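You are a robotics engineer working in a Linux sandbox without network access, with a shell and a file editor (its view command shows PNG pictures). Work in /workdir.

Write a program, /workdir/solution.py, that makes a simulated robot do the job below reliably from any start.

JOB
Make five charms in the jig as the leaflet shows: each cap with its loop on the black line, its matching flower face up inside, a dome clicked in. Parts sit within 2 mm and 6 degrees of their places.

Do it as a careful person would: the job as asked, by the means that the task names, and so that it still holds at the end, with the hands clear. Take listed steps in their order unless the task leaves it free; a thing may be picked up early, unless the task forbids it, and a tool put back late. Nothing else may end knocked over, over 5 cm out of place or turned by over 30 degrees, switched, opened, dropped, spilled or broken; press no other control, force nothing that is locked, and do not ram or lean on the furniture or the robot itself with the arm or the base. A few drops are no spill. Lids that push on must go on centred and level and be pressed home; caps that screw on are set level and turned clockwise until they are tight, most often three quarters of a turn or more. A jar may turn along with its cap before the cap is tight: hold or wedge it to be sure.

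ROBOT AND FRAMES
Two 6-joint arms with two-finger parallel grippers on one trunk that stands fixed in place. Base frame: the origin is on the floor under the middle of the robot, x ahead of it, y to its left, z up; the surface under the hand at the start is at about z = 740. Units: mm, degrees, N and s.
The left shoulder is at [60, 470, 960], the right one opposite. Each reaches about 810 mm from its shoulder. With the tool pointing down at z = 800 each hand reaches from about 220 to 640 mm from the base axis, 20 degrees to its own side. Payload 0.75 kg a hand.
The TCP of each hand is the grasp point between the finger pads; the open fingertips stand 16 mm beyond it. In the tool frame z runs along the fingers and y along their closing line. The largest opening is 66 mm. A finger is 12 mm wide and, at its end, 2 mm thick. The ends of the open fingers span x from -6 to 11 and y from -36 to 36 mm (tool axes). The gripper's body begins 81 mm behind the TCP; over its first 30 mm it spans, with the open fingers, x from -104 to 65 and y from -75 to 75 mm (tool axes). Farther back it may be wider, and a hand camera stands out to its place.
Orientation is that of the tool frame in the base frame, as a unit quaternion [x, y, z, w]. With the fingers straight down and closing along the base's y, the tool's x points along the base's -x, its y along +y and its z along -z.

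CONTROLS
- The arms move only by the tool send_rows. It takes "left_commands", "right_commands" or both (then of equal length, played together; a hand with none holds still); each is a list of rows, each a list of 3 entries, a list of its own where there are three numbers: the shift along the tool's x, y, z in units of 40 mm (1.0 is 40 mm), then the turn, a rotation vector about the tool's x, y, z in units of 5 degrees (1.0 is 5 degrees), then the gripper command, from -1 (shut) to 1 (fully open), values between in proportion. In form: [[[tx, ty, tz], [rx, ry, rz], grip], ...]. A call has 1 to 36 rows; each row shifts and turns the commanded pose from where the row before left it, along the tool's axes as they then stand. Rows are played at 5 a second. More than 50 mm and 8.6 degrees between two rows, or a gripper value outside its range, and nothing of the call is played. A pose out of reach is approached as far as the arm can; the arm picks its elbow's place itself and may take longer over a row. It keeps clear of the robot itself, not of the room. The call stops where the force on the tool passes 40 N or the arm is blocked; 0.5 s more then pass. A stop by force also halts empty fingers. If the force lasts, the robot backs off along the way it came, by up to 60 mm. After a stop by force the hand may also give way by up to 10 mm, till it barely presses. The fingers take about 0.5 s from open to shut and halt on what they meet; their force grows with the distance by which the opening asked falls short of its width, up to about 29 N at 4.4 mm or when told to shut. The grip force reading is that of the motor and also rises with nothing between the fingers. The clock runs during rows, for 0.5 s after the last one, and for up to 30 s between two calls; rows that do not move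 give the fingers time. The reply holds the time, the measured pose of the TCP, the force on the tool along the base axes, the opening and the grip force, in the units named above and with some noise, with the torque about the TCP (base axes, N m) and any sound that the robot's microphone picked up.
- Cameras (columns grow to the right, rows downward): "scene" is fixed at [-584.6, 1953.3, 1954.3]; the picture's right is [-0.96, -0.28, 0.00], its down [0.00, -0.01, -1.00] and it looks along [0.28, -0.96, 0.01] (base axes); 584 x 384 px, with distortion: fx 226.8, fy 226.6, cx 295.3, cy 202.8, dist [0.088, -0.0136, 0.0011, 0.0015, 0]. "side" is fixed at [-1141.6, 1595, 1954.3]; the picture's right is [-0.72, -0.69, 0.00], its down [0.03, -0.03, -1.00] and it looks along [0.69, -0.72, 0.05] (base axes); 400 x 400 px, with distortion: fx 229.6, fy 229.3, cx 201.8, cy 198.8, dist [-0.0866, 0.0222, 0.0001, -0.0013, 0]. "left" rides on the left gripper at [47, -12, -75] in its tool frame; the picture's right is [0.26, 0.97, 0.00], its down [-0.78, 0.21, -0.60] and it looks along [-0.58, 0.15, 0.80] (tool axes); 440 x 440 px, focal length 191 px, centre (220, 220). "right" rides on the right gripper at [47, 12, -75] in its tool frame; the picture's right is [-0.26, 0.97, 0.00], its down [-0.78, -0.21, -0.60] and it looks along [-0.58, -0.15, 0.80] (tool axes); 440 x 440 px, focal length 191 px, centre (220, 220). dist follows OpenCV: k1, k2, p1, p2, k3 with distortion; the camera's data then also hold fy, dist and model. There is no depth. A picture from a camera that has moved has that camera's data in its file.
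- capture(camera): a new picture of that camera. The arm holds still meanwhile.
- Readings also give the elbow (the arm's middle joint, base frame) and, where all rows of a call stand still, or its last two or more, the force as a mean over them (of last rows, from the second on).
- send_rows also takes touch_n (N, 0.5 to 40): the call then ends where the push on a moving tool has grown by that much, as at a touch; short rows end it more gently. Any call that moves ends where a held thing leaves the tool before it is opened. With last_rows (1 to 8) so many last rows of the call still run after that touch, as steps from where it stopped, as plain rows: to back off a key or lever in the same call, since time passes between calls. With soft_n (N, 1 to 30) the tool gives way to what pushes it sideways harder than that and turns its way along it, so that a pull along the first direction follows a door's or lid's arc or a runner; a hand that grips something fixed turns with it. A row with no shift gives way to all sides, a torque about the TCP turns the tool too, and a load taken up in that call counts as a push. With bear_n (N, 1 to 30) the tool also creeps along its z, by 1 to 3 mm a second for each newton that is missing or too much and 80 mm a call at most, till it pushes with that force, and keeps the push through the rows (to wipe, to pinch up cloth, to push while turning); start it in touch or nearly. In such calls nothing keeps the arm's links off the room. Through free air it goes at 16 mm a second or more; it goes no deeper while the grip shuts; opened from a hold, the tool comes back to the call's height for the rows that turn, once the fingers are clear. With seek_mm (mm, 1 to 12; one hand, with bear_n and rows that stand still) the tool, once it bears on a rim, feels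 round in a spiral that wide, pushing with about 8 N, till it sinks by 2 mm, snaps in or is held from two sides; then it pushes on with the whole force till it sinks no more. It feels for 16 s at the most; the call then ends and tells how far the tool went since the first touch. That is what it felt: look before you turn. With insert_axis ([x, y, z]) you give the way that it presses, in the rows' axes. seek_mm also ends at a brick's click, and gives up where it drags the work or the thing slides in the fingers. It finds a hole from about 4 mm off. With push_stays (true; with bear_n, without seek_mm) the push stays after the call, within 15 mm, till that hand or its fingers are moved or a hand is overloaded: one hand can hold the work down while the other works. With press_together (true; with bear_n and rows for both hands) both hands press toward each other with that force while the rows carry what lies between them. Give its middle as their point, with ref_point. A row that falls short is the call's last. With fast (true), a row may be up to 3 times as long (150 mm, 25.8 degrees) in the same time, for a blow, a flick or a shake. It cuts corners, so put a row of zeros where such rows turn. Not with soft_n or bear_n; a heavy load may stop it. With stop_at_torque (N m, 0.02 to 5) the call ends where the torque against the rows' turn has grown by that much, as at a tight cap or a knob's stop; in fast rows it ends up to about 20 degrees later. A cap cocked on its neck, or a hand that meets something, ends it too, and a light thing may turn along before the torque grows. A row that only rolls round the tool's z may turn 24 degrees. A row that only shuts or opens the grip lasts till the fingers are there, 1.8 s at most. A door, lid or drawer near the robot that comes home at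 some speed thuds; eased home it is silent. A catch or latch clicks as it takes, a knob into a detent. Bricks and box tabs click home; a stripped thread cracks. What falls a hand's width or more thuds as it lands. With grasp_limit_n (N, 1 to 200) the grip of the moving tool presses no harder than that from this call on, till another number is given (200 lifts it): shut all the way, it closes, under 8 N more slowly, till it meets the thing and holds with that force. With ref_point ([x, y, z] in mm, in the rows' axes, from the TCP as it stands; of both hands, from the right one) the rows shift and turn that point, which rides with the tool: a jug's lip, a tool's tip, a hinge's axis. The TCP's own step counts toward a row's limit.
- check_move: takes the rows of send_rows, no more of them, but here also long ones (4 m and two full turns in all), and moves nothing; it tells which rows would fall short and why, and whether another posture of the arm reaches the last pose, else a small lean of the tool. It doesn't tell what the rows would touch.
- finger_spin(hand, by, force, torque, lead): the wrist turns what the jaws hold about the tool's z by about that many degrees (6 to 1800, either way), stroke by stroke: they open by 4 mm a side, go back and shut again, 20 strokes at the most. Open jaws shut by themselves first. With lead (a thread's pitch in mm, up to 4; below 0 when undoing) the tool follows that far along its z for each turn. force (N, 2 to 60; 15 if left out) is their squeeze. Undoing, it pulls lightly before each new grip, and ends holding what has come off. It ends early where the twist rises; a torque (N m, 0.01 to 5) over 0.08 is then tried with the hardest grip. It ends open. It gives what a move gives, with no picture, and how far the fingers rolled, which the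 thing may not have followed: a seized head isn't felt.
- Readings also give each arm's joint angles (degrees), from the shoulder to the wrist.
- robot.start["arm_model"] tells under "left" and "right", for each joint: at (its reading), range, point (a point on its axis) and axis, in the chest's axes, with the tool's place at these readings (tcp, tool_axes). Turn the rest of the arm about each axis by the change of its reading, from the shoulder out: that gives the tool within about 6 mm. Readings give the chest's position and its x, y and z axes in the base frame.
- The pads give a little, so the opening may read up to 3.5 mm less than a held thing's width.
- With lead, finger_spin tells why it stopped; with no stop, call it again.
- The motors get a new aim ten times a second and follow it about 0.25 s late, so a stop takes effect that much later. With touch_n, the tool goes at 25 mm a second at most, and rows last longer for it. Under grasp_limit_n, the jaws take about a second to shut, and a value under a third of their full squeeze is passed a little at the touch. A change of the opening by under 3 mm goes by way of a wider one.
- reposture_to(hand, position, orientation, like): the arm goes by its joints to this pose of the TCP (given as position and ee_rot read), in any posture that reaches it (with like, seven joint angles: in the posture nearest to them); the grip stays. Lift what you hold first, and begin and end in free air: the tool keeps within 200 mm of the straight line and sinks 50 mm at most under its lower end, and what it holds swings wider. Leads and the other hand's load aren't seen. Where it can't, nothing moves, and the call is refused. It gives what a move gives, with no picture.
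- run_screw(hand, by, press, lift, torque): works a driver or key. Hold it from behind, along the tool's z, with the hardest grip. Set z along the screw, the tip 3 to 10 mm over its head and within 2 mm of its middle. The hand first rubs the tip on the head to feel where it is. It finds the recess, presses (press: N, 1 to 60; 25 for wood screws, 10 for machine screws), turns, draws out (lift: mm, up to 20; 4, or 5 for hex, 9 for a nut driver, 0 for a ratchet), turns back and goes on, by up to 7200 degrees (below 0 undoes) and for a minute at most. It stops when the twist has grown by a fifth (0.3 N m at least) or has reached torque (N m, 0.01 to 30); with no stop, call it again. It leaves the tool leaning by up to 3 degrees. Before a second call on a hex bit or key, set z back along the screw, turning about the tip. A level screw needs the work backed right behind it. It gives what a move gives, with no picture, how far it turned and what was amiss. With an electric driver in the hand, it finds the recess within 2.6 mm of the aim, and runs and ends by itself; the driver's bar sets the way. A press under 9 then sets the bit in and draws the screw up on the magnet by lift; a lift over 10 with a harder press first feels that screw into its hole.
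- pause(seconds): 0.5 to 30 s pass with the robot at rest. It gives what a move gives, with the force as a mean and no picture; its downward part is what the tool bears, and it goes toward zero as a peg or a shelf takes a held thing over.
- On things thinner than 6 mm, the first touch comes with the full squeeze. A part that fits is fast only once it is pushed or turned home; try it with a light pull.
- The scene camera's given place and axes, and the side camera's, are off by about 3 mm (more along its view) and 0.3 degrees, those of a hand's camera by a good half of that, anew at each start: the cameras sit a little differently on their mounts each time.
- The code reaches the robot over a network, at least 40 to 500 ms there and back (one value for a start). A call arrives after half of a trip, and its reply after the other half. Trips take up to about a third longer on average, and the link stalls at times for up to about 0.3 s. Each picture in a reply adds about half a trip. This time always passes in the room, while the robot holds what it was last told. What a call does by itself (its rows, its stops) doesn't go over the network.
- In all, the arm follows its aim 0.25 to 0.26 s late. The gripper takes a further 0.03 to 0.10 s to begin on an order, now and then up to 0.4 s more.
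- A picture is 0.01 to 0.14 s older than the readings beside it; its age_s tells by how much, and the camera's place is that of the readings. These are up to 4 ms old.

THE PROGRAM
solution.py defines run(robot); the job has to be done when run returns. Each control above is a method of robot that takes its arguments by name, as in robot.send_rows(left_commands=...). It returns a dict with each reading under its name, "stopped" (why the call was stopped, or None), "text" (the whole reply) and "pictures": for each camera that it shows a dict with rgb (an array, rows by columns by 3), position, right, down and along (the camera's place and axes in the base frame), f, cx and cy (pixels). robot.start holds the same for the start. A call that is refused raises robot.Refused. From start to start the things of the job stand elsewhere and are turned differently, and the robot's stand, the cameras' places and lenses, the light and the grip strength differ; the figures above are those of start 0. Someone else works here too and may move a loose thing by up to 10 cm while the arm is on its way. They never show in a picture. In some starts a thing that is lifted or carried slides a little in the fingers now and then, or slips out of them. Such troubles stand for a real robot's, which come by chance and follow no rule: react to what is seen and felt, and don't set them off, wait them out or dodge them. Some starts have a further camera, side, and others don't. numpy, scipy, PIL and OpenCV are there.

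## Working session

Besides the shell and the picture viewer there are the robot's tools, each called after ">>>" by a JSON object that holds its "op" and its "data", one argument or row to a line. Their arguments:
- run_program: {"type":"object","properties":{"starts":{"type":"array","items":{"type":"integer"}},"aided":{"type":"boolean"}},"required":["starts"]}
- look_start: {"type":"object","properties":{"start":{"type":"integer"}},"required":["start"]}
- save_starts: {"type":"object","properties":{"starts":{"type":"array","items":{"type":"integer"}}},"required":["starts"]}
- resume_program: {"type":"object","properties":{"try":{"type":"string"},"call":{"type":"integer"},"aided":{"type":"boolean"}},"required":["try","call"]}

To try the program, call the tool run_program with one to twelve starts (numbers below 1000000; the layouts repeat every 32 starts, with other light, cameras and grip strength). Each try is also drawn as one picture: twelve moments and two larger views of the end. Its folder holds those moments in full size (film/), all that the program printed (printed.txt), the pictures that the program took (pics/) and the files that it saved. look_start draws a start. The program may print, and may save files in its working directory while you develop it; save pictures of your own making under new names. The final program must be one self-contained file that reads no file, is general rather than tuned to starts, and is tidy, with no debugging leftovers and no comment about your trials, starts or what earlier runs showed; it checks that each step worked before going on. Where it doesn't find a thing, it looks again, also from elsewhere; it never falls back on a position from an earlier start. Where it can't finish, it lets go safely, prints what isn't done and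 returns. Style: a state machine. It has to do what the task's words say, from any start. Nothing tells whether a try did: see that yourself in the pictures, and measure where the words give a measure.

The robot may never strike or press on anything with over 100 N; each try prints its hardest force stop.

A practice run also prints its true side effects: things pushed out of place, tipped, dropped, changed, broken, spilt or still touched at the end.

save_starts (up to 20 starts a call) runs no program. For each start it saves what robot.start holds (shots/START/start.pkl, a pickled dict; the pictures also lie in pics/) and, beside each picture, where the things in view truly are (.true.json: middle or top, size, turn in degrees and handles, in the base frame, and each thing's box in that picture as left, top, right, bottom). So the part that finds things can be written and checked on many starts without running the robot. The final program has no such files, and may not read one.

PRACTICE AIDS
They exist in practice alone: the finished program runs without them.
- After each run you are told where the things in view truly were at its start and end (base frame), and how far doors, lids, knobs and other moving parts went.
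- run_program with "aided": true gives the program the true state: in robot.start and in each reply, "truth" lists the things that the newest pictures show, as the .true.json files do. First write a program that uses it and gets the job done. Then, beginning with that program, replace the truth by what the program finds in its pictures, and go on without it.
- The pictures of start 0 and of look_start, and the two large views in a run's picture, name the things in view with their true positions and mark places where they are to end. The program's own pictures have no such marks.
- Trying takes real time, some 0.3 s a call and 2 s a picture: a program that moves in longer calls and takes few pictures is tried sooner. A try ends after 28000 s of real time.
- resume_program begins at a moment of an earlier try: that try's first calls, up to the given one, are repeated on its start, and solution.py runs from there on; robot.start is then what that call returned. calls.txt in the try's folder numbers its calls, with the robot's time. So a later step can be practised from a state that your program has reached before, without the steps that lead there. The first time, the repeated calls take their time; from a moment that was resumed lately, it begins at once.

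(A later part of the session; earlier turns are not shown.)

>>> {"op": "run_program", "data": {
  "starts": [20000,21025,22050,23077,24102,25127,26152,27180,28205,29230,30255,31282]
}}

```text
start 20000: the program ran to its end; ended at 1023 s after 539 calls; force stops 0; side effects: none; picture: runs/029_start20000/film.png
truly, at the start (base frame, mm): charm jig middle [405.0, 74.0, 759.0], turned 180.0 degrees; red charm cap middle [538.0, 182.0, 760.0], turned -55.0 degrees; red flower disc middle [580.0, -85.0, 758.0], turned 90.0 degrees; yellow charm cap middle [468.0, 164.0, 760.0], turned -110.0 degrees; yellow flower disc middle [580.0, 95.0, 758.0], turned 160.0 degrees; blue charm cap middle [537.0, 247.0, 760.0], turned -140.0 degrees; blue flower disc middle [580.0, -145.0, 758.0], turned -130.0 degrees; green charm cap middle [468.0, 290.0, 760.0], turned -75.0 degrees; green flower disc middle [580.0, -25.0, 758.0], turned -60.0 degrees; purple charm cap middle [467.0, 230.0, 760.0], turned -30.0 degrees; purple flower disc middle [580.0, 35.0, 758.0], turned 10.0 degrees; glass dome middle [465.0, -215.0, 761.0], turned 90.0 degrees; glass dome middle [465.0, -277.0, 761.0], turned 90.0 degrees; charms project board middle [540.0, -25.0, 748.0], turned -90.0 degrees
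truly, at the end (base frame, mm): charm jig middle [405.0, 74.0, 759.0], turned 179.0 degrees; yellow charm cap middle [456.0, 68.0, 772.0], turned -179.0 degrees; yellow flower disc middle [455.0, 72.0, 772.0], turned 177.0 degrees; blue charm cap middle [404.0, 69.0, 769.0], turned 178.0 degrees; blue flower disc middle [404.0, 72.0, 769.0], turned -110.0 degrees; green charm cap middle [352.0, 70.0, 766.0], turned 179.0 degrees; green flower disc middle [352.0, 74.0, 765.0], turned -1.0 degrees; purple charm cap middle [300.0, 71.0, 763.0], turned -179.0 degrees; purple flower disc middle [300.0, 74.0, 762.0], turned -124.0 degrees; glass dome middle [404.0, 73.0, 774.0], turned -106.0 degrees; glass dome middle [300.0, 74.0, 768.0], turned 0.0 degrees; glass dome middle [455.0, 72.0, 777.0], turned 146.0 degrees; glass dome middle [352.0, 73.0, 771.0], turned 118.0 degrees; charms project board middle [540.0, -25.0, 748.0], turned -90.0 degrees; teal t-shirt middle [559.0, -528.0, 776.0], its own corners (two of the hem, then the upper outer ends) [[555.0, -449.0, 745.0], [563.0, -521.0, 745.0], [461.0, -577.0, 745.0], [636.0, -473.0, 745.0]], the middle of its top edge [536.0, -612.0, 749.0], 20% lying open; shirt basket middle [550.0, -525.0, 765.0], turned -180.0 degrees
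Red cap: its loop is 5 degrees off the line.
Red cap: its loop is 34 degrees off the line.
Green cap: the left arm was stopped in row 12 (left hand): the held thing left the tool; the commanded pose is now the measured one.
All five charms are made.

start 21025: the program ran to its end; ended at 922 s after 522 calls; force stops 0; side effects: none; picture: runs/029_start21025/film.png
truly, at the start (base frame, mm): charm jig middle [483.0, -25.0, 760.0], turned -90.0 degrees; red charm cap middle [538.0, 182.0, 760.0], turned -55.0 degrees; red flower disc middle [580.0, -85.0, 758.0], turned 90.0 degrees; yellow charm cap middle [468.0, 164.0, 760.0], turned -110.0 degrees; yellow flower disc middle [580.0, 95.0, 758.0], turned 160.0 degrees; blue charm cap middle [537.0, 247.0, 760.0], turned -140.0 degrees; blue flower disc middle [580.0, -145.0, 758.0], turned -130.0 degrees; green charm cap middle [468.0, 290.0, 760.0], turned -75.0 degrees; green flower disc middle [580.0, -25.0, 758.0], turned -60.0 degrees; purple charm cap middle [467.0, 230.0, 760.0], turned -30.0 degrees; purple flower disc middle [580.0, 35.0, 758.0], turned 10.0 degrees; glass dome middle [465.0, -277.0, 761.0], turned 90.0 degrees; charms project board middle [540.0, -25.0, 748.0], turned -90.0 degrees
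truly, at the end (base frame, mm): charm jig middle [483.0, -25.0, 760.0], turned -90.0 degrees; red charm cap middle [488.0, 79.0, 770.0], turned -89.0 degrees; red flower disc middle [484.0, 79.0, 769.0], turned 125.0 degrees; yellow charm cap middle [488.0, 27.0, 770.0], turned -91.0 degrees; yellow flower disc middle [484.0, 27.0, 769.0], turned 160.0 degrees; blue charm cap middle [488.0, -26.0, 770.0], turned -88.0 degrees; blue flower disc middle [485.0, -26.0, 769.0], turned -128.0 degrees; green charm cap middle [488.0, -78.0, 770.0], turned -90.0 degrees; green flower disc middle [485.0, -78.0, 769.0], turned -107.0 degrees; purple charm cap middle [488.0, -129.0, 770.0], turned -90.0 degrees; purple flower disc middle [485.0, -129.0, 769.0], turned -62.0 degrees; glass dome middle [484.0, 79.0, 775.0], turned 150.0 degrees; glass dome middle [485.0, -78.0, 775.0], turned 88.0 degrees; glass dome middle [484.0, -129.0, 775.0], turned 91.0 degrees; glass dome middle [484.0, 27.0, 775.0], turned -164.0 degrees; glass dome middle [485.0, -26.0, 775.0], turned 137.0 degrees
Blue cap: the left arm was stopped in row 3 (left hand): the held thing left the tool; the commanded pose is now the measured one.
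Green cap: the left arm was stopped in row 11 (left hand): the held thing left the tool; the commanded pose is now the measured one.
All five charms are made.

start 22050: the program ran to its end; ended at 1025 s after 518 calls; force stops 0; side effects: none; picture: runs/029_start22050/film.png
truly, at the start (base frame, mm): charm jig middle [386.0, -42.0, 757.0], turned 101.0 degrees; red charm cap middle [538.0, 182.0, 760.0], turned -55.0 degrees; red flower disc middle [580.0, -85.0, 758.0], turned 90.0 degrees; yellow charm cap middle [468.0, 164.0, 760.0], turned -110.0 degrees; yellow flower disc middle [580.0, 95.0, 758.0], turned 160.0 degrees; blue charm cap middle [537.0, 247.0, 760.0], turned -140.0 degrees; blue flower disc middle [580.0, -145.0, 758.0], turned -130.0 degrees; purple charm cap middle [467.0, 230.0, 760.0], turned -30.0 degrees; purple flower disc middle [580.0, 35.0, 758.0], turned 10.0 degrees; charms project board middle [540.0, -25.0, 748.0], turned -90.0 degrees
truly, at the end (base frame, mm): charm jig middle [386.0, -42.0, 757.0], turned 101.0 degrees; red charm cap middle [399.0, -145.0, 768.0], turned 102.0 degrees; red flower disc middle [402.0, -144.0, 768.0], turned -10.0 degrees; yellow charm cap middle [389.0, -94.0, 767.0], turned 101.0 degrees; yellow flower disc middle [392.0, -93.0, 767.0], turned 128.0 degrees; blue charm cap middle [380.0, -42.0, 766.0], turned 101.0 degrees; blue flower disc middle [383.0, -42.0, 766.0], turned -115.0 degrees; green charm cap middle [369.0, 8.0, 765.0], turned 98.0 degrees; green flower disc middle [372.0, 9.0, 765.0], turned 33.0 degrees; purple charm cap middle [359.0, 60.0, 764.0], turned 102.0 degrees; purple flower disc middle [362.0, 60.0, 764.0], turned -106.0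 degrees; glass dome middle [402.0, -144.0, 773.0], turned 88.0 degrees; glass dome middle [383.0, -42.0, 771.0], turned 87.0 degrees; glass dome middle [362.0, 60.0, 769.0], turned -167.0 degrees; glass dome middle [392.0, -94.0, 772.0], turned 86.0 degrees; glass dome middle [372.0, 9.0, 770.0], turned 116.0 degrees
Purple flower: the left arm was stopped in row 4 (left hand): the held thing left the tool; the commanded pose is now the measured one.
Blue cap: its loop is 4 degrees off the line.
All five charms are made.

start 23077: the program ran to its end; ended at 895 s after 497 calls; force stops 0; side effects: none; picture: runs/029_start23077/film.png
truly, at the start (base frame, mm): charm jig middle [424.0, -73.0, 758.0], turned -41.0 degrees; red charm cap middle [588.0, 132.0, 760.0], turned -55.0 degrees; red flower disc middle [630.0, -135.0, 758.0], turned 90.0 degrees; yellow charm cap middle [518.0, 114.0, 760.0], turned -110.0 degrees; yellow flower disc middle [630.0, 45.0, 758.0], turned 160.0 degrees; blue charm cap middle [587.0, 198.0, 760.0], turned -140.0 degrees; blue flower disc middle [630.0, -195.0, 758.0], turned -130.0 degrees; green charm cap middle [518.0, 240.0, 760.0], turned -75.0 degrees; green flower disc middle [630.0, -75.0, 758.0], turned -60.0 degrees; purple charm cap middle [517.0, 180.0, 760.0], turned -30.0 degrees; purple flower disc middle [630.0, -15.0, 758.0], turned 10.0 degrees; charms project board middle [590.0, -75.0, 748.0], turned -90.0 degrees
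truly, at the end (base frame, mm): charm jig middle [424.0, -73.0, 758.0], turned -41.0 degrees; red charm cap middle [348.0, -2.0, 764.0], turned -39.0 degrees; red flower disc middle [345.0, -5.0, 763.0], turned -180.0 degrees; yellow charm cap middle [387.0, -36.0, 766.0], turned -39.0 degrees; yellow flower disc middle [385.0, -38.0, 765.0], turned 76.0 degrees; blue charm cap middle [427.0, -70.0, 768.0], turned -41.0 degrees; blue flower disc middle [424.0, -72.0, 767.0], turned -80.0 degrees; green charm cap middle [466.0, -104.0, 770.0], turned -40.0 degrees; green flower disc middle [463.0, -106.0, 769.0], turned 34.0 degrees; purple charm cap middle [505.0, -137.0, 772.0], turned -39.0 degrees; purple flower disc middle [504.0, -140.0, 771.0], turned 79.0 degrees; glass dome middle [385.0, -38.0, 770.0], turned 95.0 degrees; glass dome middle [424.0, -72.0, 772.0], turned 94.0 degrees; glass dome middle [464.0, -106.0, 774.0], turned 95.0 degrees; glass dome middle [345.0, -4.0, 768.0], turned 155.0 degrees; glass dome middle [503.0, -140.0, 776.0], turned 98.0 degrees
All five charms are made.

start 24102: the program ran to its end; ended at 695 s after 433 calls; force stops 0; side effects: none; picture: runs/029_start24102/film.png
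truly, at the start (base frame, mm): charm jig middle [399.0, 1.0, 759.0], turned 178.0 degrees; red charm cap middle [538.0, 182.0, 760.0], turned -55.0 degrees; red flower disc middle [580.0, -85.0, 758.0], turned 90.0 degrees; yellow charm cap middle [468.0, 164.0, 760.0], turned -110.0 degrees; yellow flower disc middle [580.0, 95.0, 758.0], turned 160.0 degrees; blue charm cap middle [537.0, 247.0, 760.0], turned -140.0 degrees; blue flower disc middle [580.0, -145.0, 758.0], turned -130.0 degrees; green charm cap middle [468.0, 290.0, 760.0], turned -75.0 degrees; green flower disc middle [580.0, -25.0, 758.0], turned -60.0 degrees; purple charm cap middle [467.0, 230.0, 760.0], turned -30.0 degrees; purple flower disc middle [580.0, 35.0, 758.0], turned 10.0 degrees; charms project board middle [540.0, -25.0, 748.0], turned -90.0 degrees
truly, at the end (base frame, mm): charm jig middle [398.0, 1.0, 759.0], turned 178.0 degrees; red charm cap middle [501.0, -9.0, 775.0], turned 177.0 degrees; red flower disc middle [501.0, -6.0, 774.0], turned 88.0 degrees; yellow charm cap middle [449.0, -7.0, 772.0], turned 179.0 degrees; yellow flower disc middle [449.0, -4.0, 771.0], turned 159.0 degrees; blue charm cap middle [397.0, -5.0, 769.0], turned 178.0 degrees; blue flower disc middle [397.0, -1.0, 768.0], turned -118.0 degrees; green charm cap middle [345.0, -3.0, 766.0], turned 178.0 degrees; green flower disc middle [345.0, 0.0, 765.0], turned 28.0 degrees; purple charm cap middle [294.0, -1.0, 763.0], turned 178.0 degrees; purple flower disc middle [294.0, 2.0, 762.0], turned -97.0 degrees; glass dome middle [501.0, -6.0, 779.0], turned -138.0 degrees; glass dome middle [397.0, -1.0, 773.0], turned 88.0 degrees; glass dome middle [294.0, 3.0, 768.0], turned 89.0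 degrees; glass dome middle [449.0, -4.0, 776.0], turned 102.0 degrees; glass dome middle [345.0, 1.0, 771.0], turned 164.0 degrees
All five charms are made.

start 25127: the program ran to its end; ended at 931 s after 521 calls; force stops 0; side effects: none; picture: runs/029_start25127/film.png
truly, at the start (base frame, mm): charm jig middle [446.0, 35.0, 759.0], turned -175.0 degrees; red charm cap middle [588.0, 182.0, 760.0], turned -55.0 degrees; red flower disc middle [630.0, -85.0, 758.0], turned 90.0 degrees; yellow charm cap middle [518.0, 164.0, 760.0], turned -110.0 degrees; yellow flower disc middle [630.0, 95.0, 758.0], turned 160.0 degrees; blue charm cap middle [587.0, 248.0, 760.0], turned -140.0 degrees; blue flower disc middle [630.0, -145.0, 758.0], turned -130.0 degrees; green charm cap middle [518.0, 290.0, 760.0], turned -75.0 degrees; green flower disc middle [630.0, -25.0, 758.0], turned -60.0 degrees; purple charm cap middle [517.0, 230.0, 760.0], turned -30.0 degrees; purple flower disc middle [630.0, 35.0, 758.0], turned 10.0 degrees; glass dome middle [515.0, -277.0, 761.0], turned 90.0 degrees; charms project board middle [590.0, -25.0, 748.0], turned -90.0 degrees
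truly, at the end (base frame, mm): charm jig middle [446.0, 35.0, 759.0], turned -175.0 degrees; red charm cap middle [549.0, 39.0, 774.0], turned -175.0 degrees; red flower disc middle [548.0, 42.0, 774.0], turned 96.0 degrees; yellow charm cap middle [497.0, 34.0, 771.0], turned -175.0 degrees; yellow flower disc middle [497.0, 38.0, 771.0], turned 121.0 degrees; green charm cap middle [394.0, 26.0, 766.0], turned -175.0 degrees; green flower disc middle [393.0, 29.0, 765.0], turned 4.0 degrees; purple charm cap middle [342.0, 20.0, 763.0], turned -175.0 degrees; purple flower disc middle [341.0, 24.0, 762.0], turned -87.0 degrees; glass dome middle [548.0, 42.0, 779.0], turned 142.0 degrees; glass dome middle [341.0, 24.0, 768.0], turned -174.0 degrees; glass dome middle [496.0, 38.0, 776.0], turned 80.0 degrees; glass dome middle [393.0, 29.0, 770.0], turned 140.0 degrees; charms project board middle [590.0, -25.0, 748.0], turned -90.0 degrees; teal t-shirt middle [610.0, -528.0, 776.0], its own corners (two of the hem, then the upper outer ends) [[605.0, -449.0, 745.0], [613.0, -521.0, 745.0], [511.0, -577.0, 745.0], [686.0, -473.0, 745.0]], the middle of its top edge [586.0, -612.0, 749.0], 20% lying open; shirt basket middle [600.0, -524.0, 765.0], turned -180.0 degrees
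Red dome: there is none in the cap.
All five charms are made.

start 26152: the program ran to its end; ended at 884 s after 478 calls; force stops 0; side effects: none; picture: runs/029_start26152/film.png
truly, at the start (base frame, mm): charm jig middle [403.0, -9.0, 759.0], turned 41.0 degrees; red charm cap middle [538.0, 182.0, 760.0], turned -55.0 degrees; yellow charm cap middle [468.0, 164.0, 760.0], turned -110.0 degrees; yellow flower disc middle [580.0, 95.0, 758.0], turned 160.0 degrees; blue charm cap middle [537.0, 248.0, 760.0], turned -140.0 degrees; blue flower disc middle [580.0, -145.0, 758.0], turned -130.0 degrees; green charm cap middle [468.0, 290.0, 760.0], turned -75.0 degrees; purple charm cap middle [467.0, 230.0, 760.0], turned -30.0 degrees; purple flower disc middle [580.0, 35.0, 758.0], turned 10.0 degrees; glass dome middle [465.0, -277.0, 761.0], turned 90.0 degrees; charms project board middle [540.0, -25.0, 748.0], turned -90.0 degrees; teal t-shirt middle [560.0, -528.0, 776.0], its own corners (two of the hem, then the upper outer ends) [[555.0, -449.0, 745.0], [563.0, -521.0, 745.0], [461.0, -577.0, 745.0], [636.0, -473.0, 745.0]], the middle of its top edge [536.0, -612.0, 749.0], 20% lying open; shirt basket middle [550.0, -524.0, 765.0], turned -180.0 degrees
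truly, at the end (base frame, mm): charm jig middle [402.0, -9.0, 759.0], turned 41.0 degrees; blue charm cap middle [398.0, -6.0, 769.0], turned 39.0 degrees; blue flower disc middle [400.0, -8.0, 768.0], turned -119.0 degrees; green charm cap middle [437.0, 29.0, 771.0], turned 43.0 degrees; green flower disc middle [439.0, 27.0, 771.0], turned -77.0 degrees; purple charm cap middle [476.0, 63.0, 774.0], turned 42.0 degrees; purple flower disc middle [478.0, 60.0, 773.0], turned 50.0 degrees; glass dome middle [400.0, -8.0, 773.0], turned 101.0 degrees; glass dome middle [478.0, 61.0, 778.0], turned -3.0 degrees; glass dome middle [439.0, 27.0, 776.0], turned 116.0 degrees; charms project board middle [540.0, -25.0, 748.0], turned -90.0 degrees; teal t-shirt middle [560.0, -528.0, 776.0], its own corners (two of the hem, then the upper outer ends) [[555.0, -449.0, 745.0], [563.0, -521.0, 745.0], [461.0, -577.0, 745.0], [636.0, -473.0, 745.0]], the middle of its top edge [536.0, -612.0, 749.0], 20% lying open; shirt basket middle [550.0, -524.0, 765.0], turned -180.0 degrees
Red cap: its loop is 5 degrees off the line.
All five charms are made.

start 27180: the program ran to its end; ended at 825 s after 490 calls; force stops 0; side effects: none; picture: runs/029_start27180/film.png
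truly, at the start (base frame, mm): charm jig middle [415.0, -80.0, 757.0], turned 152.0 degrees; glass dome middle [515.0, -215.0, 761.0], turned 90.0 degrees; glass dome middle [515.0, -277.0, 761.0], turned 90.0 degrees; glass dome middle [515.0, -339.0, 761.0], turned 90.0 degrees; glass dome middle [585.0, -300.0, 761.0], turned 90.0 degrees; teal t-shirt middle [609.0, -528.0, 776.0], its own corners (two of the hem, then the upper outer ends) [[605.0, -449.0, 745.0], [613.0, -521.0, 745.0], [511.0, -577.0, 745.0], [686.0, -473.0, 745.0]], the middle of its top edge [586.0, -612.0, 749.0], 20% lying open; shirt basket middle [600.0, -525.0, 765.0], turned -180.0 degrees; charms project board middle [590.0, -25.0, 748.0], turned -90.0 degrees
truly, at the end (base frame, mm): charm jig middle [415.0, -80.0, 757.0], turned 152.0 degrees; red charm cap middle [504.0, -133.0, 772.0], turned 152.0 degrees; red flower disc middle [506.0, -130.0, 771.0], turned 31.0 degrees; yellow charm cap middle [459.0, -109.0, 769.0], turned 152.0 degrees; yellow flower disc middle [460.0, -106.0, 769.0], turned 148.0 degrees; blue charm cap middle [412.0, -85.0, 767.0], turned 152.0 degrees; blue flower disc middle [414.0, -82.0, 767.0], turned -159.0 degrees; green charm cap middle [366.0, -61.0, 765.0], turned 152.0 degrees; green flower disc middle [367.0, -58.0, 765.0], turned 37.0 degrees; purple charm cap middle [320.0, -37.0, 763.0], turned 150.0 degrees; purple flower disc middle [322.0, -34.0, 763.0], turned -94.0 degrees; glass dome middle [505.0, -130.0, 776.0], turned 92.0 degrees; glass dome middle [413.0, -82.0, 772.0], turned 92.0 degrees; glass dome middle [367.0, -58.0, 770.0], turned 93.0 degrees; glass dome middle [460.0, -106.0, 774.0], turned 91.0 degrees; glass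 dome middle [321.0, -34.0, 768.0], turned 168.0 degrees
All five charms are made.

start 28205: the program ran to its end; ended at 764 s after 498 calls; force stops 0; side effects: none; picture: runs/029_start28205/film.png
truly, at the start (base frame, mm): charm jig middle [436.0, -80.0, 760.0], turned 76.0 degrees; red charm cap middle [538.0, 132.0, 760.0], turned -55.0 degrees; red flower disc middle [580.0, -135.0, 758.0], turned 90.0 degrees; yellow charm cap middle [468.0, 114.0, 760.0], turned -110.0 degrees; yellow flower disc middle [580.0, 45.0, 758.0], turned 160.0 degrees; blue charm cap middle [537.0, 197.0, 760.0], turned -140.0 degrees; blue flower disc middle [580.0, -195.0, 758.0], turned -130.0 degrees; green charm cap middle [468.0, 240.0, 760.0], turned -75.0 degrees; purple charm cap middle [467.0, 180.0, 760.0], turned -30.0 degrees; purple flower disc middle [580.0, -15.0, 758.0], turned 10.0 degrees; charms project board middle [540.0, -75.0, 748.0], turned -90.0 degrees
truly, at the end (base frame, mm): charm jig middle [436.0, -81.0, 760.0], turned 76.0 degrees; red charm cap middle [405.0, -181.0, 770.0], turned 75.0 degrees; red flower disc middle [409.0, -182.0, 769.0], turned 58.0 degrees; yellow charm cap middle [418.0, -130.0, 770.0], turned 75.0 degrees; yellow flower disc middle [422.0, -131.0, 769.0], turned 159.0 degrees; blue charm cap middle [431.0, -80.0, 770.0], turned 75.0 degrees; blue flower disc middle [434.0, -81.0, 769.0], turned -128.0 degrees; green charm cap middle [443.0, -29.0, 770.0], turned 77.0 degrees; green flower disc middle [447.0, -30.0, 769.0], turned -50.0 degrees; purple charm cap middle [456.0, 21.0, 770.0], turned 77.0 degrees; purple flower disc middle [459.0, 21.0, 769.0], turned -3.0 degrees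; glass dome middle [409.0, -182.0, 775.0], turned 91.0 degrees; glass dome middle [434.0, -81.0, 775.0], turned 91.0 degrees; glass dome middle [446.0, -30.0, 775.0], turned 151.0 degrees; glass dome middle [421.0, -131.0, 775.0], turned 90.0 degrees; glass dome middle [459.0, 20.0, 775.0], turned -132.0 degrees
All five charms are made.

start 29230: the program ran to its end; ended at 857 s after 465 calls; force stops 0; side effects: none; picture: runs/029_start29230/film.png
truly, at the start (base frame, mm): charm jig middle [386.0, -42.0, 758.0], turned 43.0 degrees; red charm cap middle [538.0, 132.0, 760.0], turned -55.0 degrees; red flower disc middle [580.0, -135.0, 758.0], turned 90.0 degrees; yellow charm cap middle [468.0, 114.0, 760.0], turned -110.0 degrees; yellow flower disc middle [580.0, 45.0, 758.0], turned 160.0 degrees; blue charm cap middle [537.0, 197.0, 760.0], turned -140.0 degrees; blue flower disc middle [580.0, -195.0, 758.0], turned -130.0 degrees; green charm cap middle [468.0, 240.0, 760.0], turned -75.0 degrees; green flower disc middle [580.0, -75.0, 758.0], turned -60.0 degrees; purple charm cap middle [467.0, 180.0, 760.0], turned -30.0 degrees; purple flower disc middle [580.0, -15.0, 758.0], turned 10.0 degrees; charms project board middle [540.0, -75.0, 748.0], turned -90.0 degrees
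truly, at the end (base frame, mm): charm jig middle [386.0, -42.0, 758.0], turned 42.0 degrees; blue charm cap middle [381.0, -38.0, 768.0], turned 43.0 degrees; blue flower disc middle [383.0, -40.0, 767.0], turned -117.0 degrees; green charm cap middle [419.0, -3.0, 770.0], turned 39.0 degrees; green flower disc middle [421.0, -5.0, 770.0], turned -52.0 degrees; purple charm cap middle [458.0, 32.0, 772.0], turned 42.0 degrees; purple flower disc middle [460.0, 30.0, 772.0], turned 67.0 degrees; glass dome middle [383.0, -41.0, 773.0], turned 88.0 degrees; glass dome middle [421.0, -6.0, 775.0], turned 104.0 degrees; glass dome middle [460.0, 30.0, 777.0], turned 26.0 degrees; charms project board middle [540.0, -75.0, 748.0], turned -90.0 degrees; teal t-shirt middle [559.0, -578.0, 776.0], its own corners (two of the hem, then the upper outer ends) [[555.0, -499.0, 745.0], [563.0, -571.0, 745.0], [461.0, -627.0, 745.0], [636.0, -523.0, 745.0]], the middle of its top edge [536.0, -662.0, 749.0], 20% lying open; shirt basket middle [550.0, -575.0, 765.0], turned -180.0 degrees
All five charms are made.

start 30255: the program ran to its end; ended at 1042 s after 535 calls; force stops 0; side effects: none; picture: runs/029_start30255/film.png
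truly, at the start (base frame, mm): charm jig middle [422.0, -86.0, 758.0], turned 31.0 degrees; red charm cap middle [588.0, 132.0, 760.0], turned -55.0 degrees; yellow charm cap middle [518.0, 114.0, 760.0], turned -110.0 degrees; yellow flower disc middle [630.0, 45.0, 758.0], turned 160.0 degrees; blue charm cap middle [587.0, 197.0, 760.0], turned -140.0 degrees; green charm cap middle [518.0, 240.0, 760.0], turned -75.0 degrees; purple charm cap middle [517.0, 180.0, 760.0], turned -30.0 degrees; purple flower disc middle [630.0, -15.0, 758.0], turned 10.0 degrees; charms project board middle [590.0, -75.0, 748.0], turned -90.0 degrees; teal t-shirt middle [609.0, -578.0, 776.0], its own corners (two of the hem, then the upper outer ends) [[605.0, -499.0, 745.0], [613.0, -571.0, 745.0], [511.0, -627.0, 745.0], [686.0, -523.0, 745.0]], the middle of its top edge [586.0, -662.0, 749.0], 20% lying open; shirt basket middle [600.0, -575.0, 765.0], turned -180.0 degrees
truly, at the end (base frame, mm): charm jig middle [421.0, -86.0, 758.0], turned 31.0 degrees; red charm cap middle [329.0, -135.0, 763.0], turned 32.0 degrees; red flower disc middle [330.0, -138.0, 763.0], turned -140.0 degrees; yellow charm cap middle [373.0, -108.0, 765.0], turned 31.0 degrees; yellow flower disc middle [374.0, -111.0, 765.0], turned 103.0 degrees; blue charm cap middle [418.0, -82.0, 767.0], turned 32.0 degrees; blue flower disc middle [420.0, -85.0, 767.0], turned -159.0 degrees; green charm cap middle [462.0, -55.0, 770.0], turned 31.0 degrees; green flower disc middle [464.0, -58.0, 769.0], turned 0.0 degrees; purple charm cap middle [507.0, -28.0, 772.0], turned 29.0 degrees; purple flower disc middle [508.0, -31.0, 771.0], turned 56.0 degrees; glass dome middle [330.0, -138.0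, 768.0], turned 88.0 degrees; glass dome middle [375.0, -111.0, 770.0], turned 91.0 degrees; glass dome middle [508.0, -31.0, 777.0], turned -104.0 degrees; glass dome middle [419.0, -84.0, 772.0], turned 92.0 degrees; glass dome middle [464.0, -58.0, 774.0], turned 106.0 degrees
Blue flower: it isn't where it was seen.
All five charms are made.

start 31282: the program ran to its end; ended at 996 s after 570 calls; force stops 0; side effects: none; picture: runs/029_start31282/film.png
truly, at the start (base frame, mm): charm jig middle [418.0, -179.0, 756.0], turned -78.0 degrees; red charm cap middle [588.0, 182.0, 760.0], turned -55.0 degrees; red flower disc middle [630.0, -85.0, 758.0], turned 90.0 degrees; yellow charm cap middle [518.0, 164.0, 760.0], turned -110.0 degrees; yellow flower disc middle [630.0, 95.0, 758.0], turned 160.0 degrees; blue charm cap middle [587.0, 247.0, 760.0], turned -140.0 degrees; green flower disc middle [630.0, -25.0, 758.0], turned -60.0 degrees; purple charm cap middle [517.0, 230.0, 760.0], turned -30.0 degrees; purple flower disc middle [630.0, 35.0, 758.0], turned 10.0 degrees; charms project board middle [590.0, -25.0, 748.0], turned -90.0 degrees; teal t-shirt middle [609.0, -528.0, 776.0], its own corners (two of the hem, then the upper outer ends) [[605.0, -449.0, 745.0], [613.0, -521.0, 745.0], [511.0, -577.0, 745.0], [686.0, -473.0, 745.0]], the middle of its top edge [586.0, -612.0, 749.0], 20% lying open; shirt basket middle [600.0, -525.0, 765.0], turned -180.0 degrees
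truly, at the end (base frame, mm): charm jig middle [418.0, -179.0, 756.0], turned -78.0 degrees; red charm cap middle [400.0, -77.0, 764.0], turned -78.0 degrees; red flower disc middle [397.0, -77.0, 764.0], turned -158.0 degrees; yellow charm cap middle [410.0, -127.0, 765.0], turned -79.0 degrees; yellow flower disc middle [407.0, -128.0, 765.0], turned 127.0 degrees; blue charm cap middle [422.0, -178.0, 766.0], turned -77.0 degrees; blue flower disc middle [418.0, -180.0, 765.0], turned 1.0 degrees; green charm cap middle [433.0, -229.0, 767.0], turned -78.0 degrees; green flower disc middle [429.0, -229.0, 766.0], turned 44.0 degrees; purple charm cap middle [444.0, -280.0, 768.0], turned -78.0 degrees; purple flower disc middle [440.0, -281.0, 767.0], turned -84.0 degrees; glass dome middle [396.0, -78.0, 769.0], turned 87.0 degrees; glass dome middle [407.0, -128.0, 770.0], turned 87.0 degrees; glass dome middle [429.0, -230.0, 772.0], turned 87.0 degrees; glass dome middle [418.0, -179.0, 771.0], turned 87.0 degrees; glass dome middle [440.0, -281.0, 772.0], turned 101.0 degrees
All five charms are made.
```

```bash
cd /workdir; cat > mont_end.py <<'E'
import sys,glob,cv2,numpy as np
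rows=[]
for run in sys.argv[1:]:
    ims=[]
    for f in sorted(glob.glob(f'runs/{run}/pics/*.png'))[-7:]:
        im=cv2.imread(f)[60:260,110:330]; im=cv2.convertScaleAbs(cv2.resize(im,None,fx=1.28,fy=1.28,interpolation=cv2.INTER_CUBIC),alpha=1.2)
        cv2.putText(im,run[9:]+' '+f.split('/')[-1][:-4],(5,14),0,0.5,(0,255,255),1); ims.append(im)
    rows.append(np.hstack(ims))
cv2.imwrite('/tmp/z.png',np.vstack(rows))
E
python mont_end.py 029_start20000 029_start25127 029_start26152 029_start29230
```

```text
(no output)
```

View /tmp/z.png

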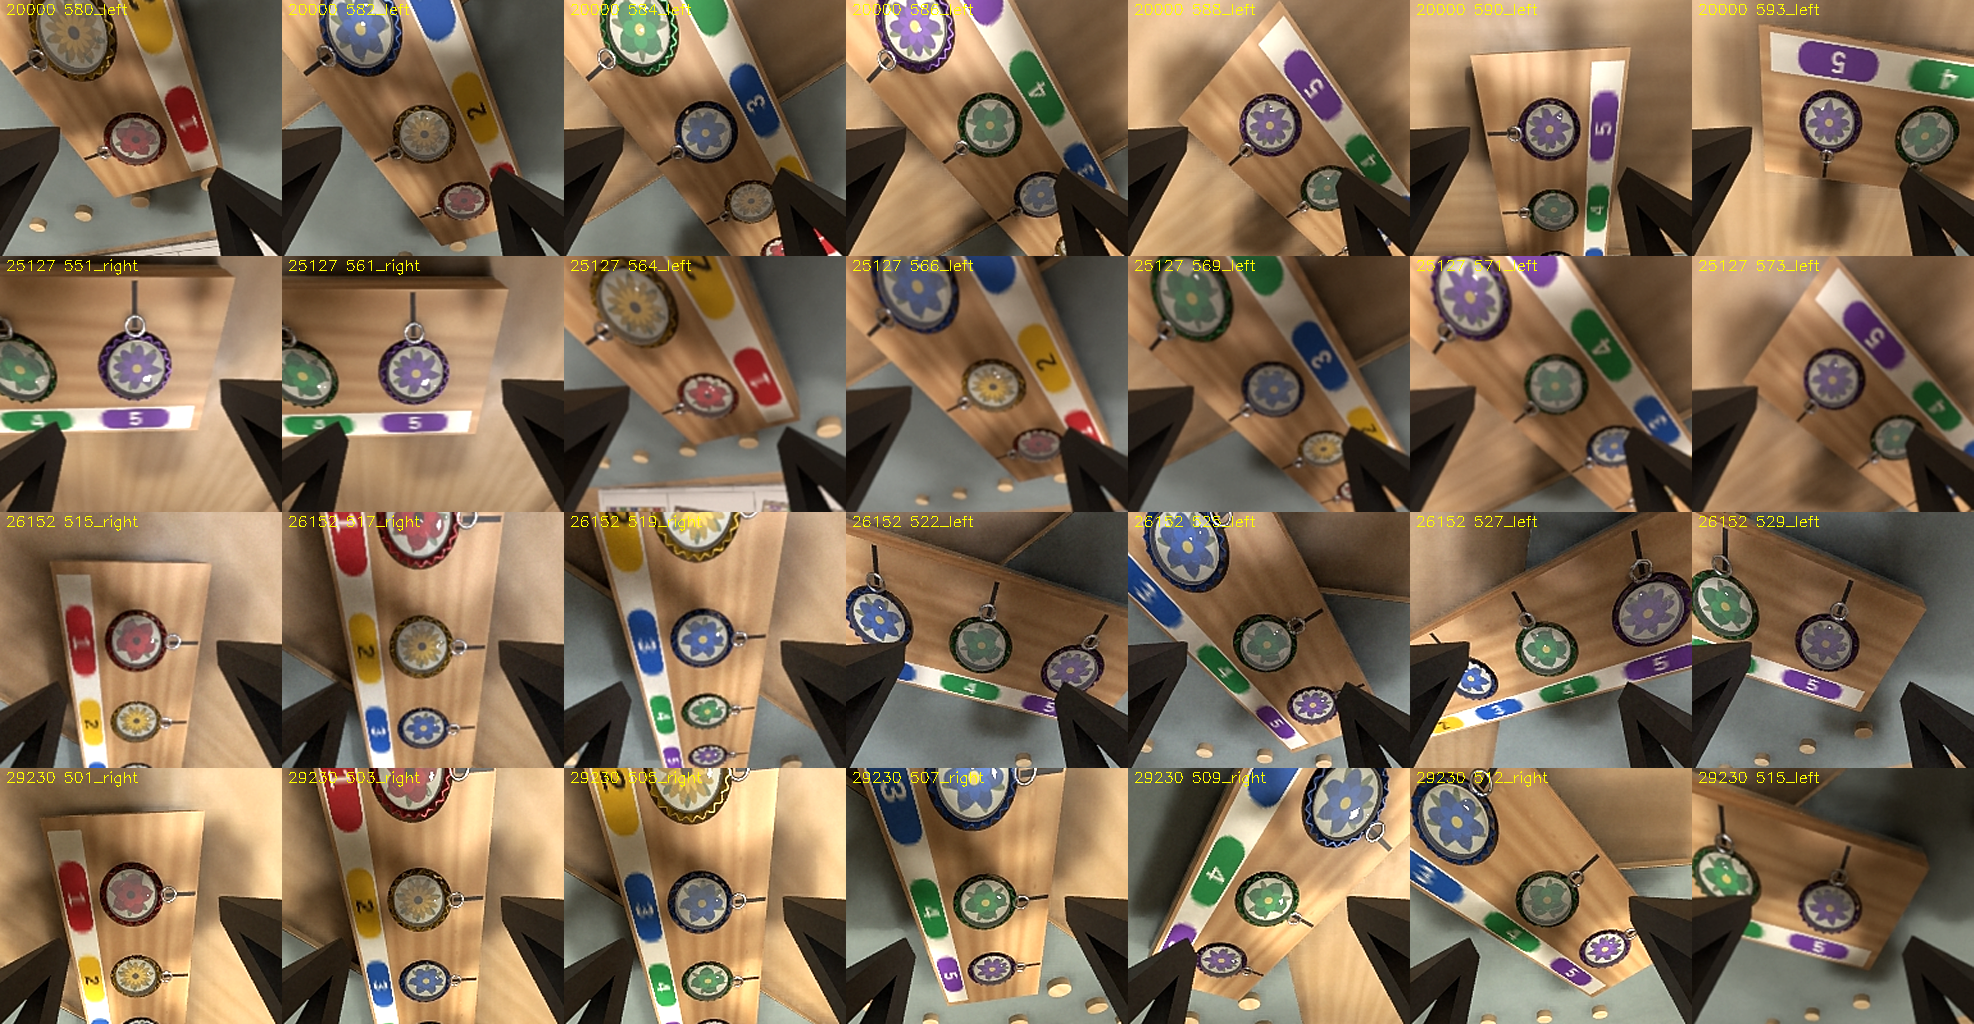

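```bash
cd /workdir; cat > mont_seq.py <<'E'
import sys,glob,cv2,numpy as np
run,a,b=sys.argv[1],int(sys.argv[2]),int(sys.argv[3]);ims=[]
for f in sorted(glob.glob(f'runs/{run}/pics/*.png')):
    if not a<=int(f.split('/')[-1][:3])<=b: continue
    im=cv2.imread(f)[40:280,100:340]; im=cv2.convertScaleAbs(im,alpha=1.2)
    cv2.putText(im,f.split('/')[-1][:-4],(5,14),0,0.5,(0,255,255),1); ims.append(im)
while len(ims)%8: ims.append(np.zeros_like(ims[0]))
cv2.imwrite(sys.argv[4],np.vstack([np.hstack(ims[i:i+8]) for i in range(0,len(ims),8)]))
E
python mont_seq.py 029_start25127 85 215 /tmp/z1.png; python mont_seq.py 029_start20000 50 170 /tmp/z2.png;  python mont_seq.py 029_start30255 250 400 /tmp/z3.png
```

```text
(no output)
```

View /tmp/z1.png

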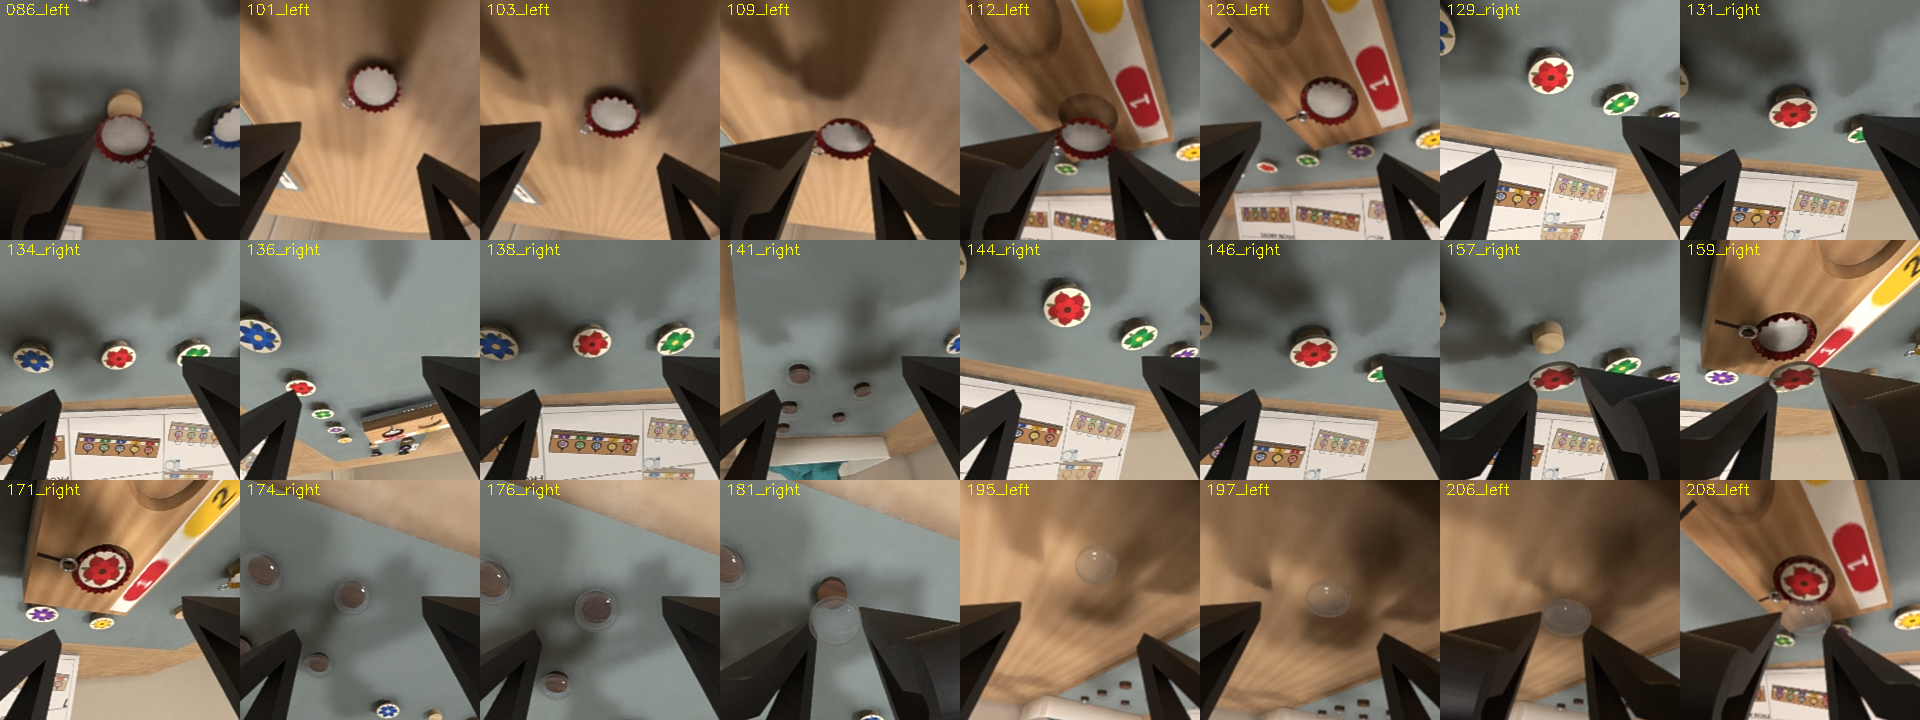

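View /tmp/z2.png

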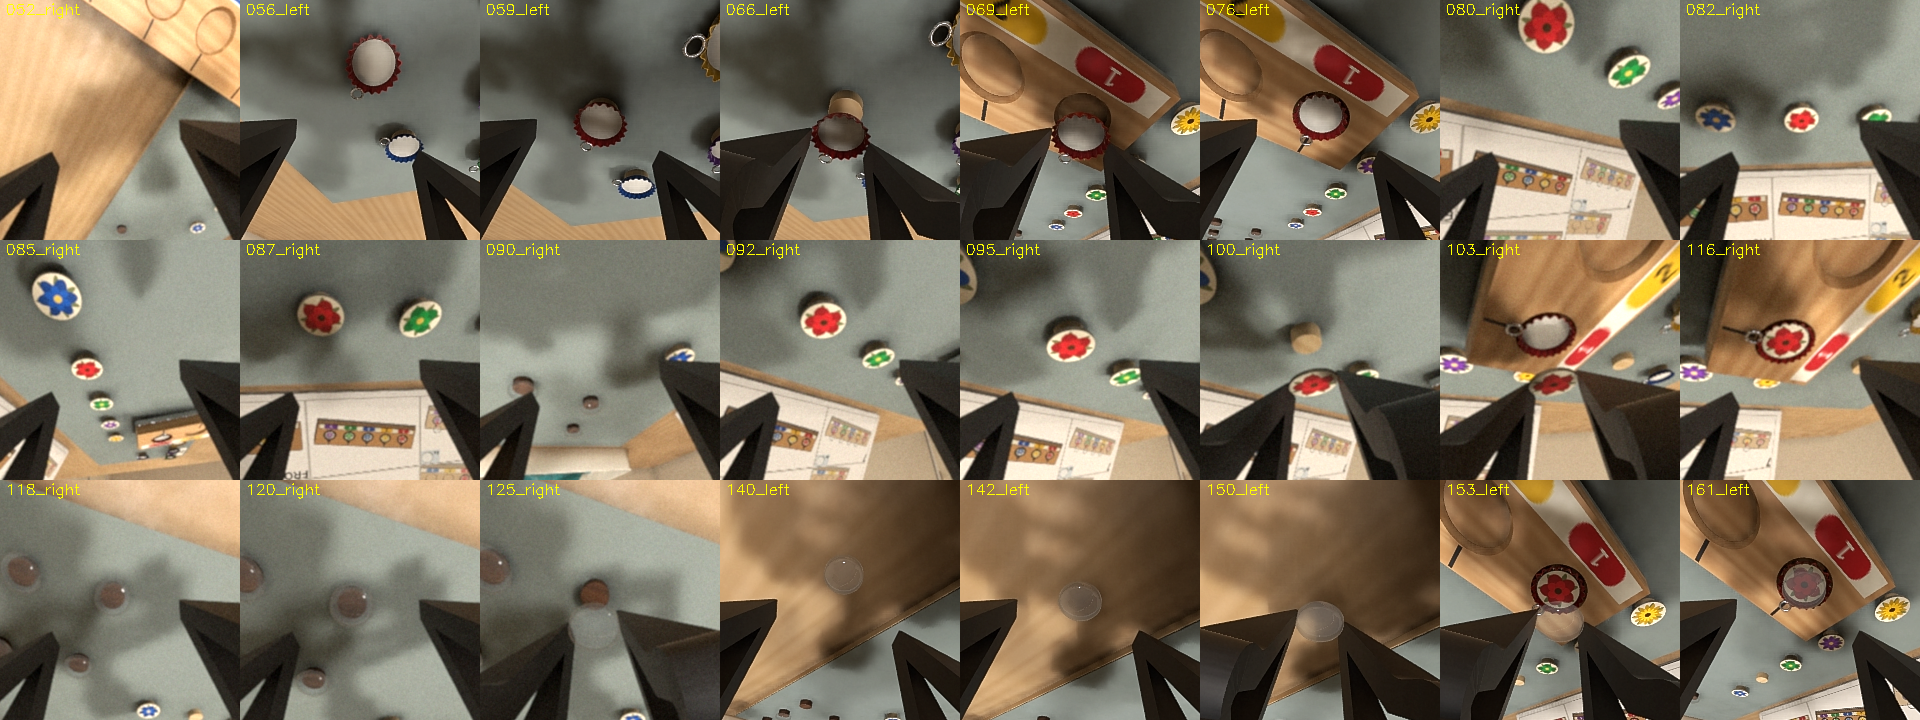

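View /tmp/z3.png

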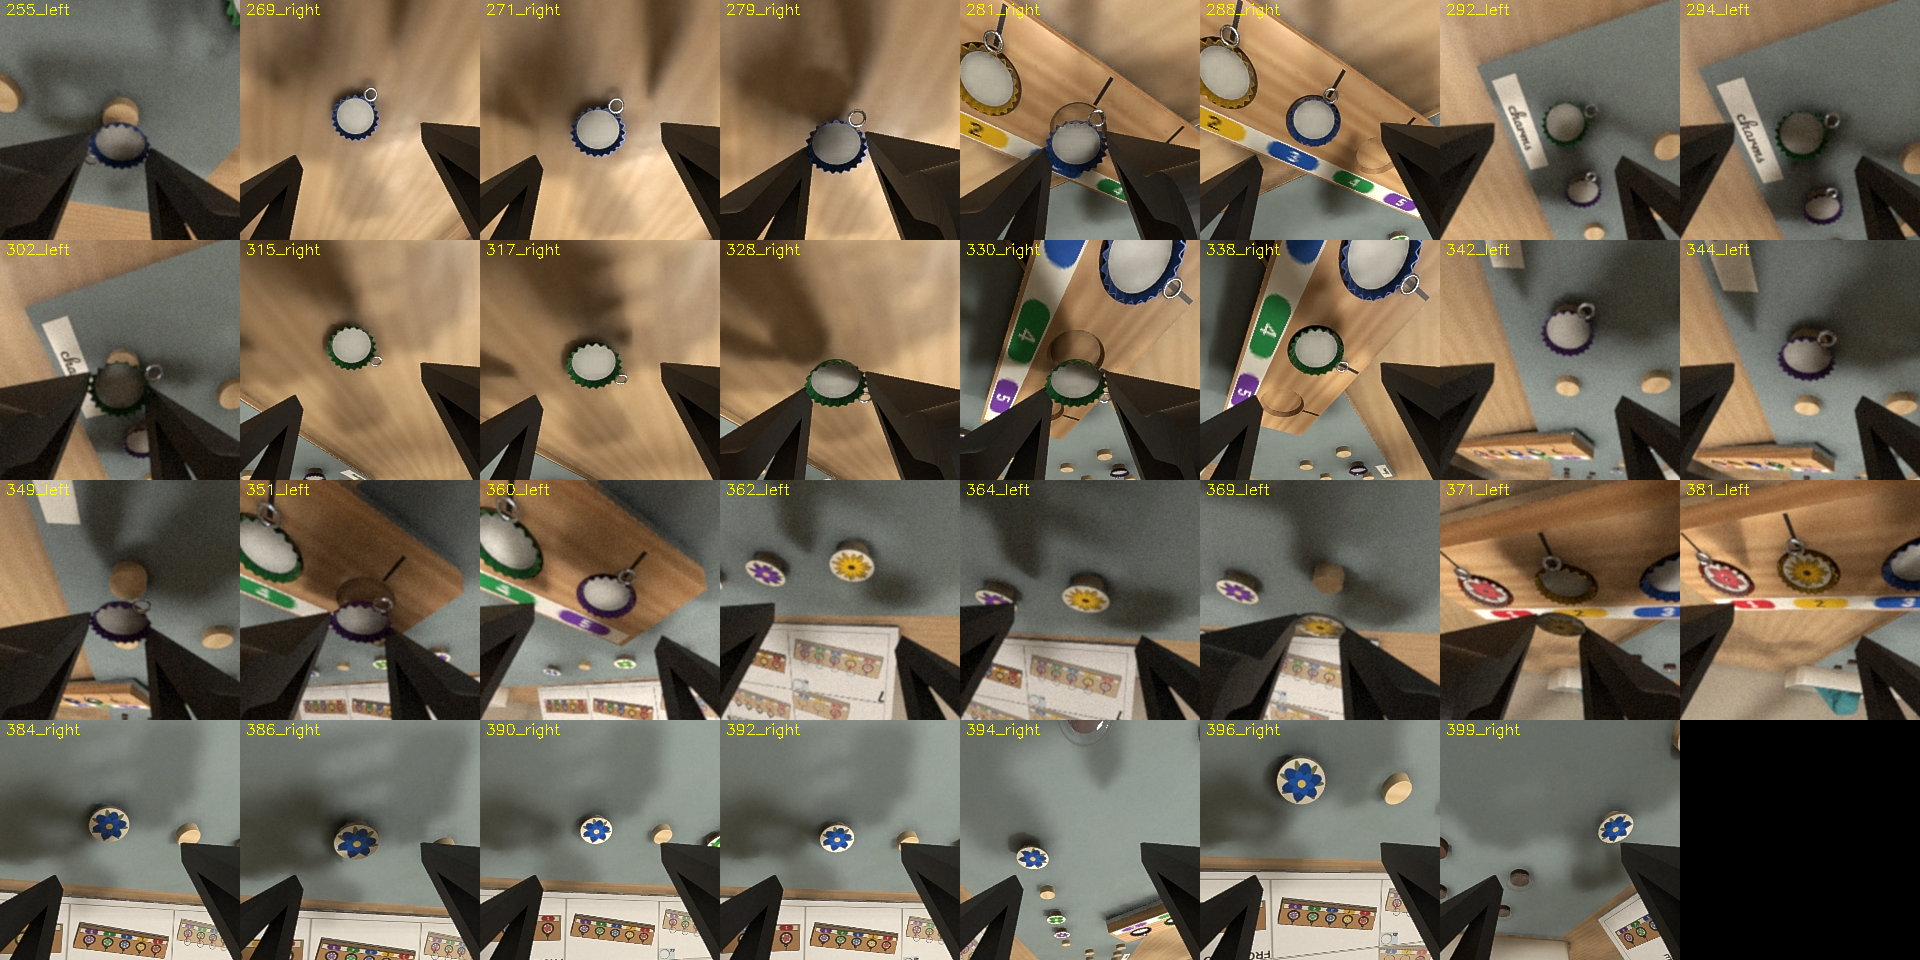

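```bash
cd /workdir; python mont_seq.py 029_start25127 206 290 /tmp/z1.png; python mont_seq.py 029_start20000 160 265 /tmp/z2.png
```

```text
(no output)
```

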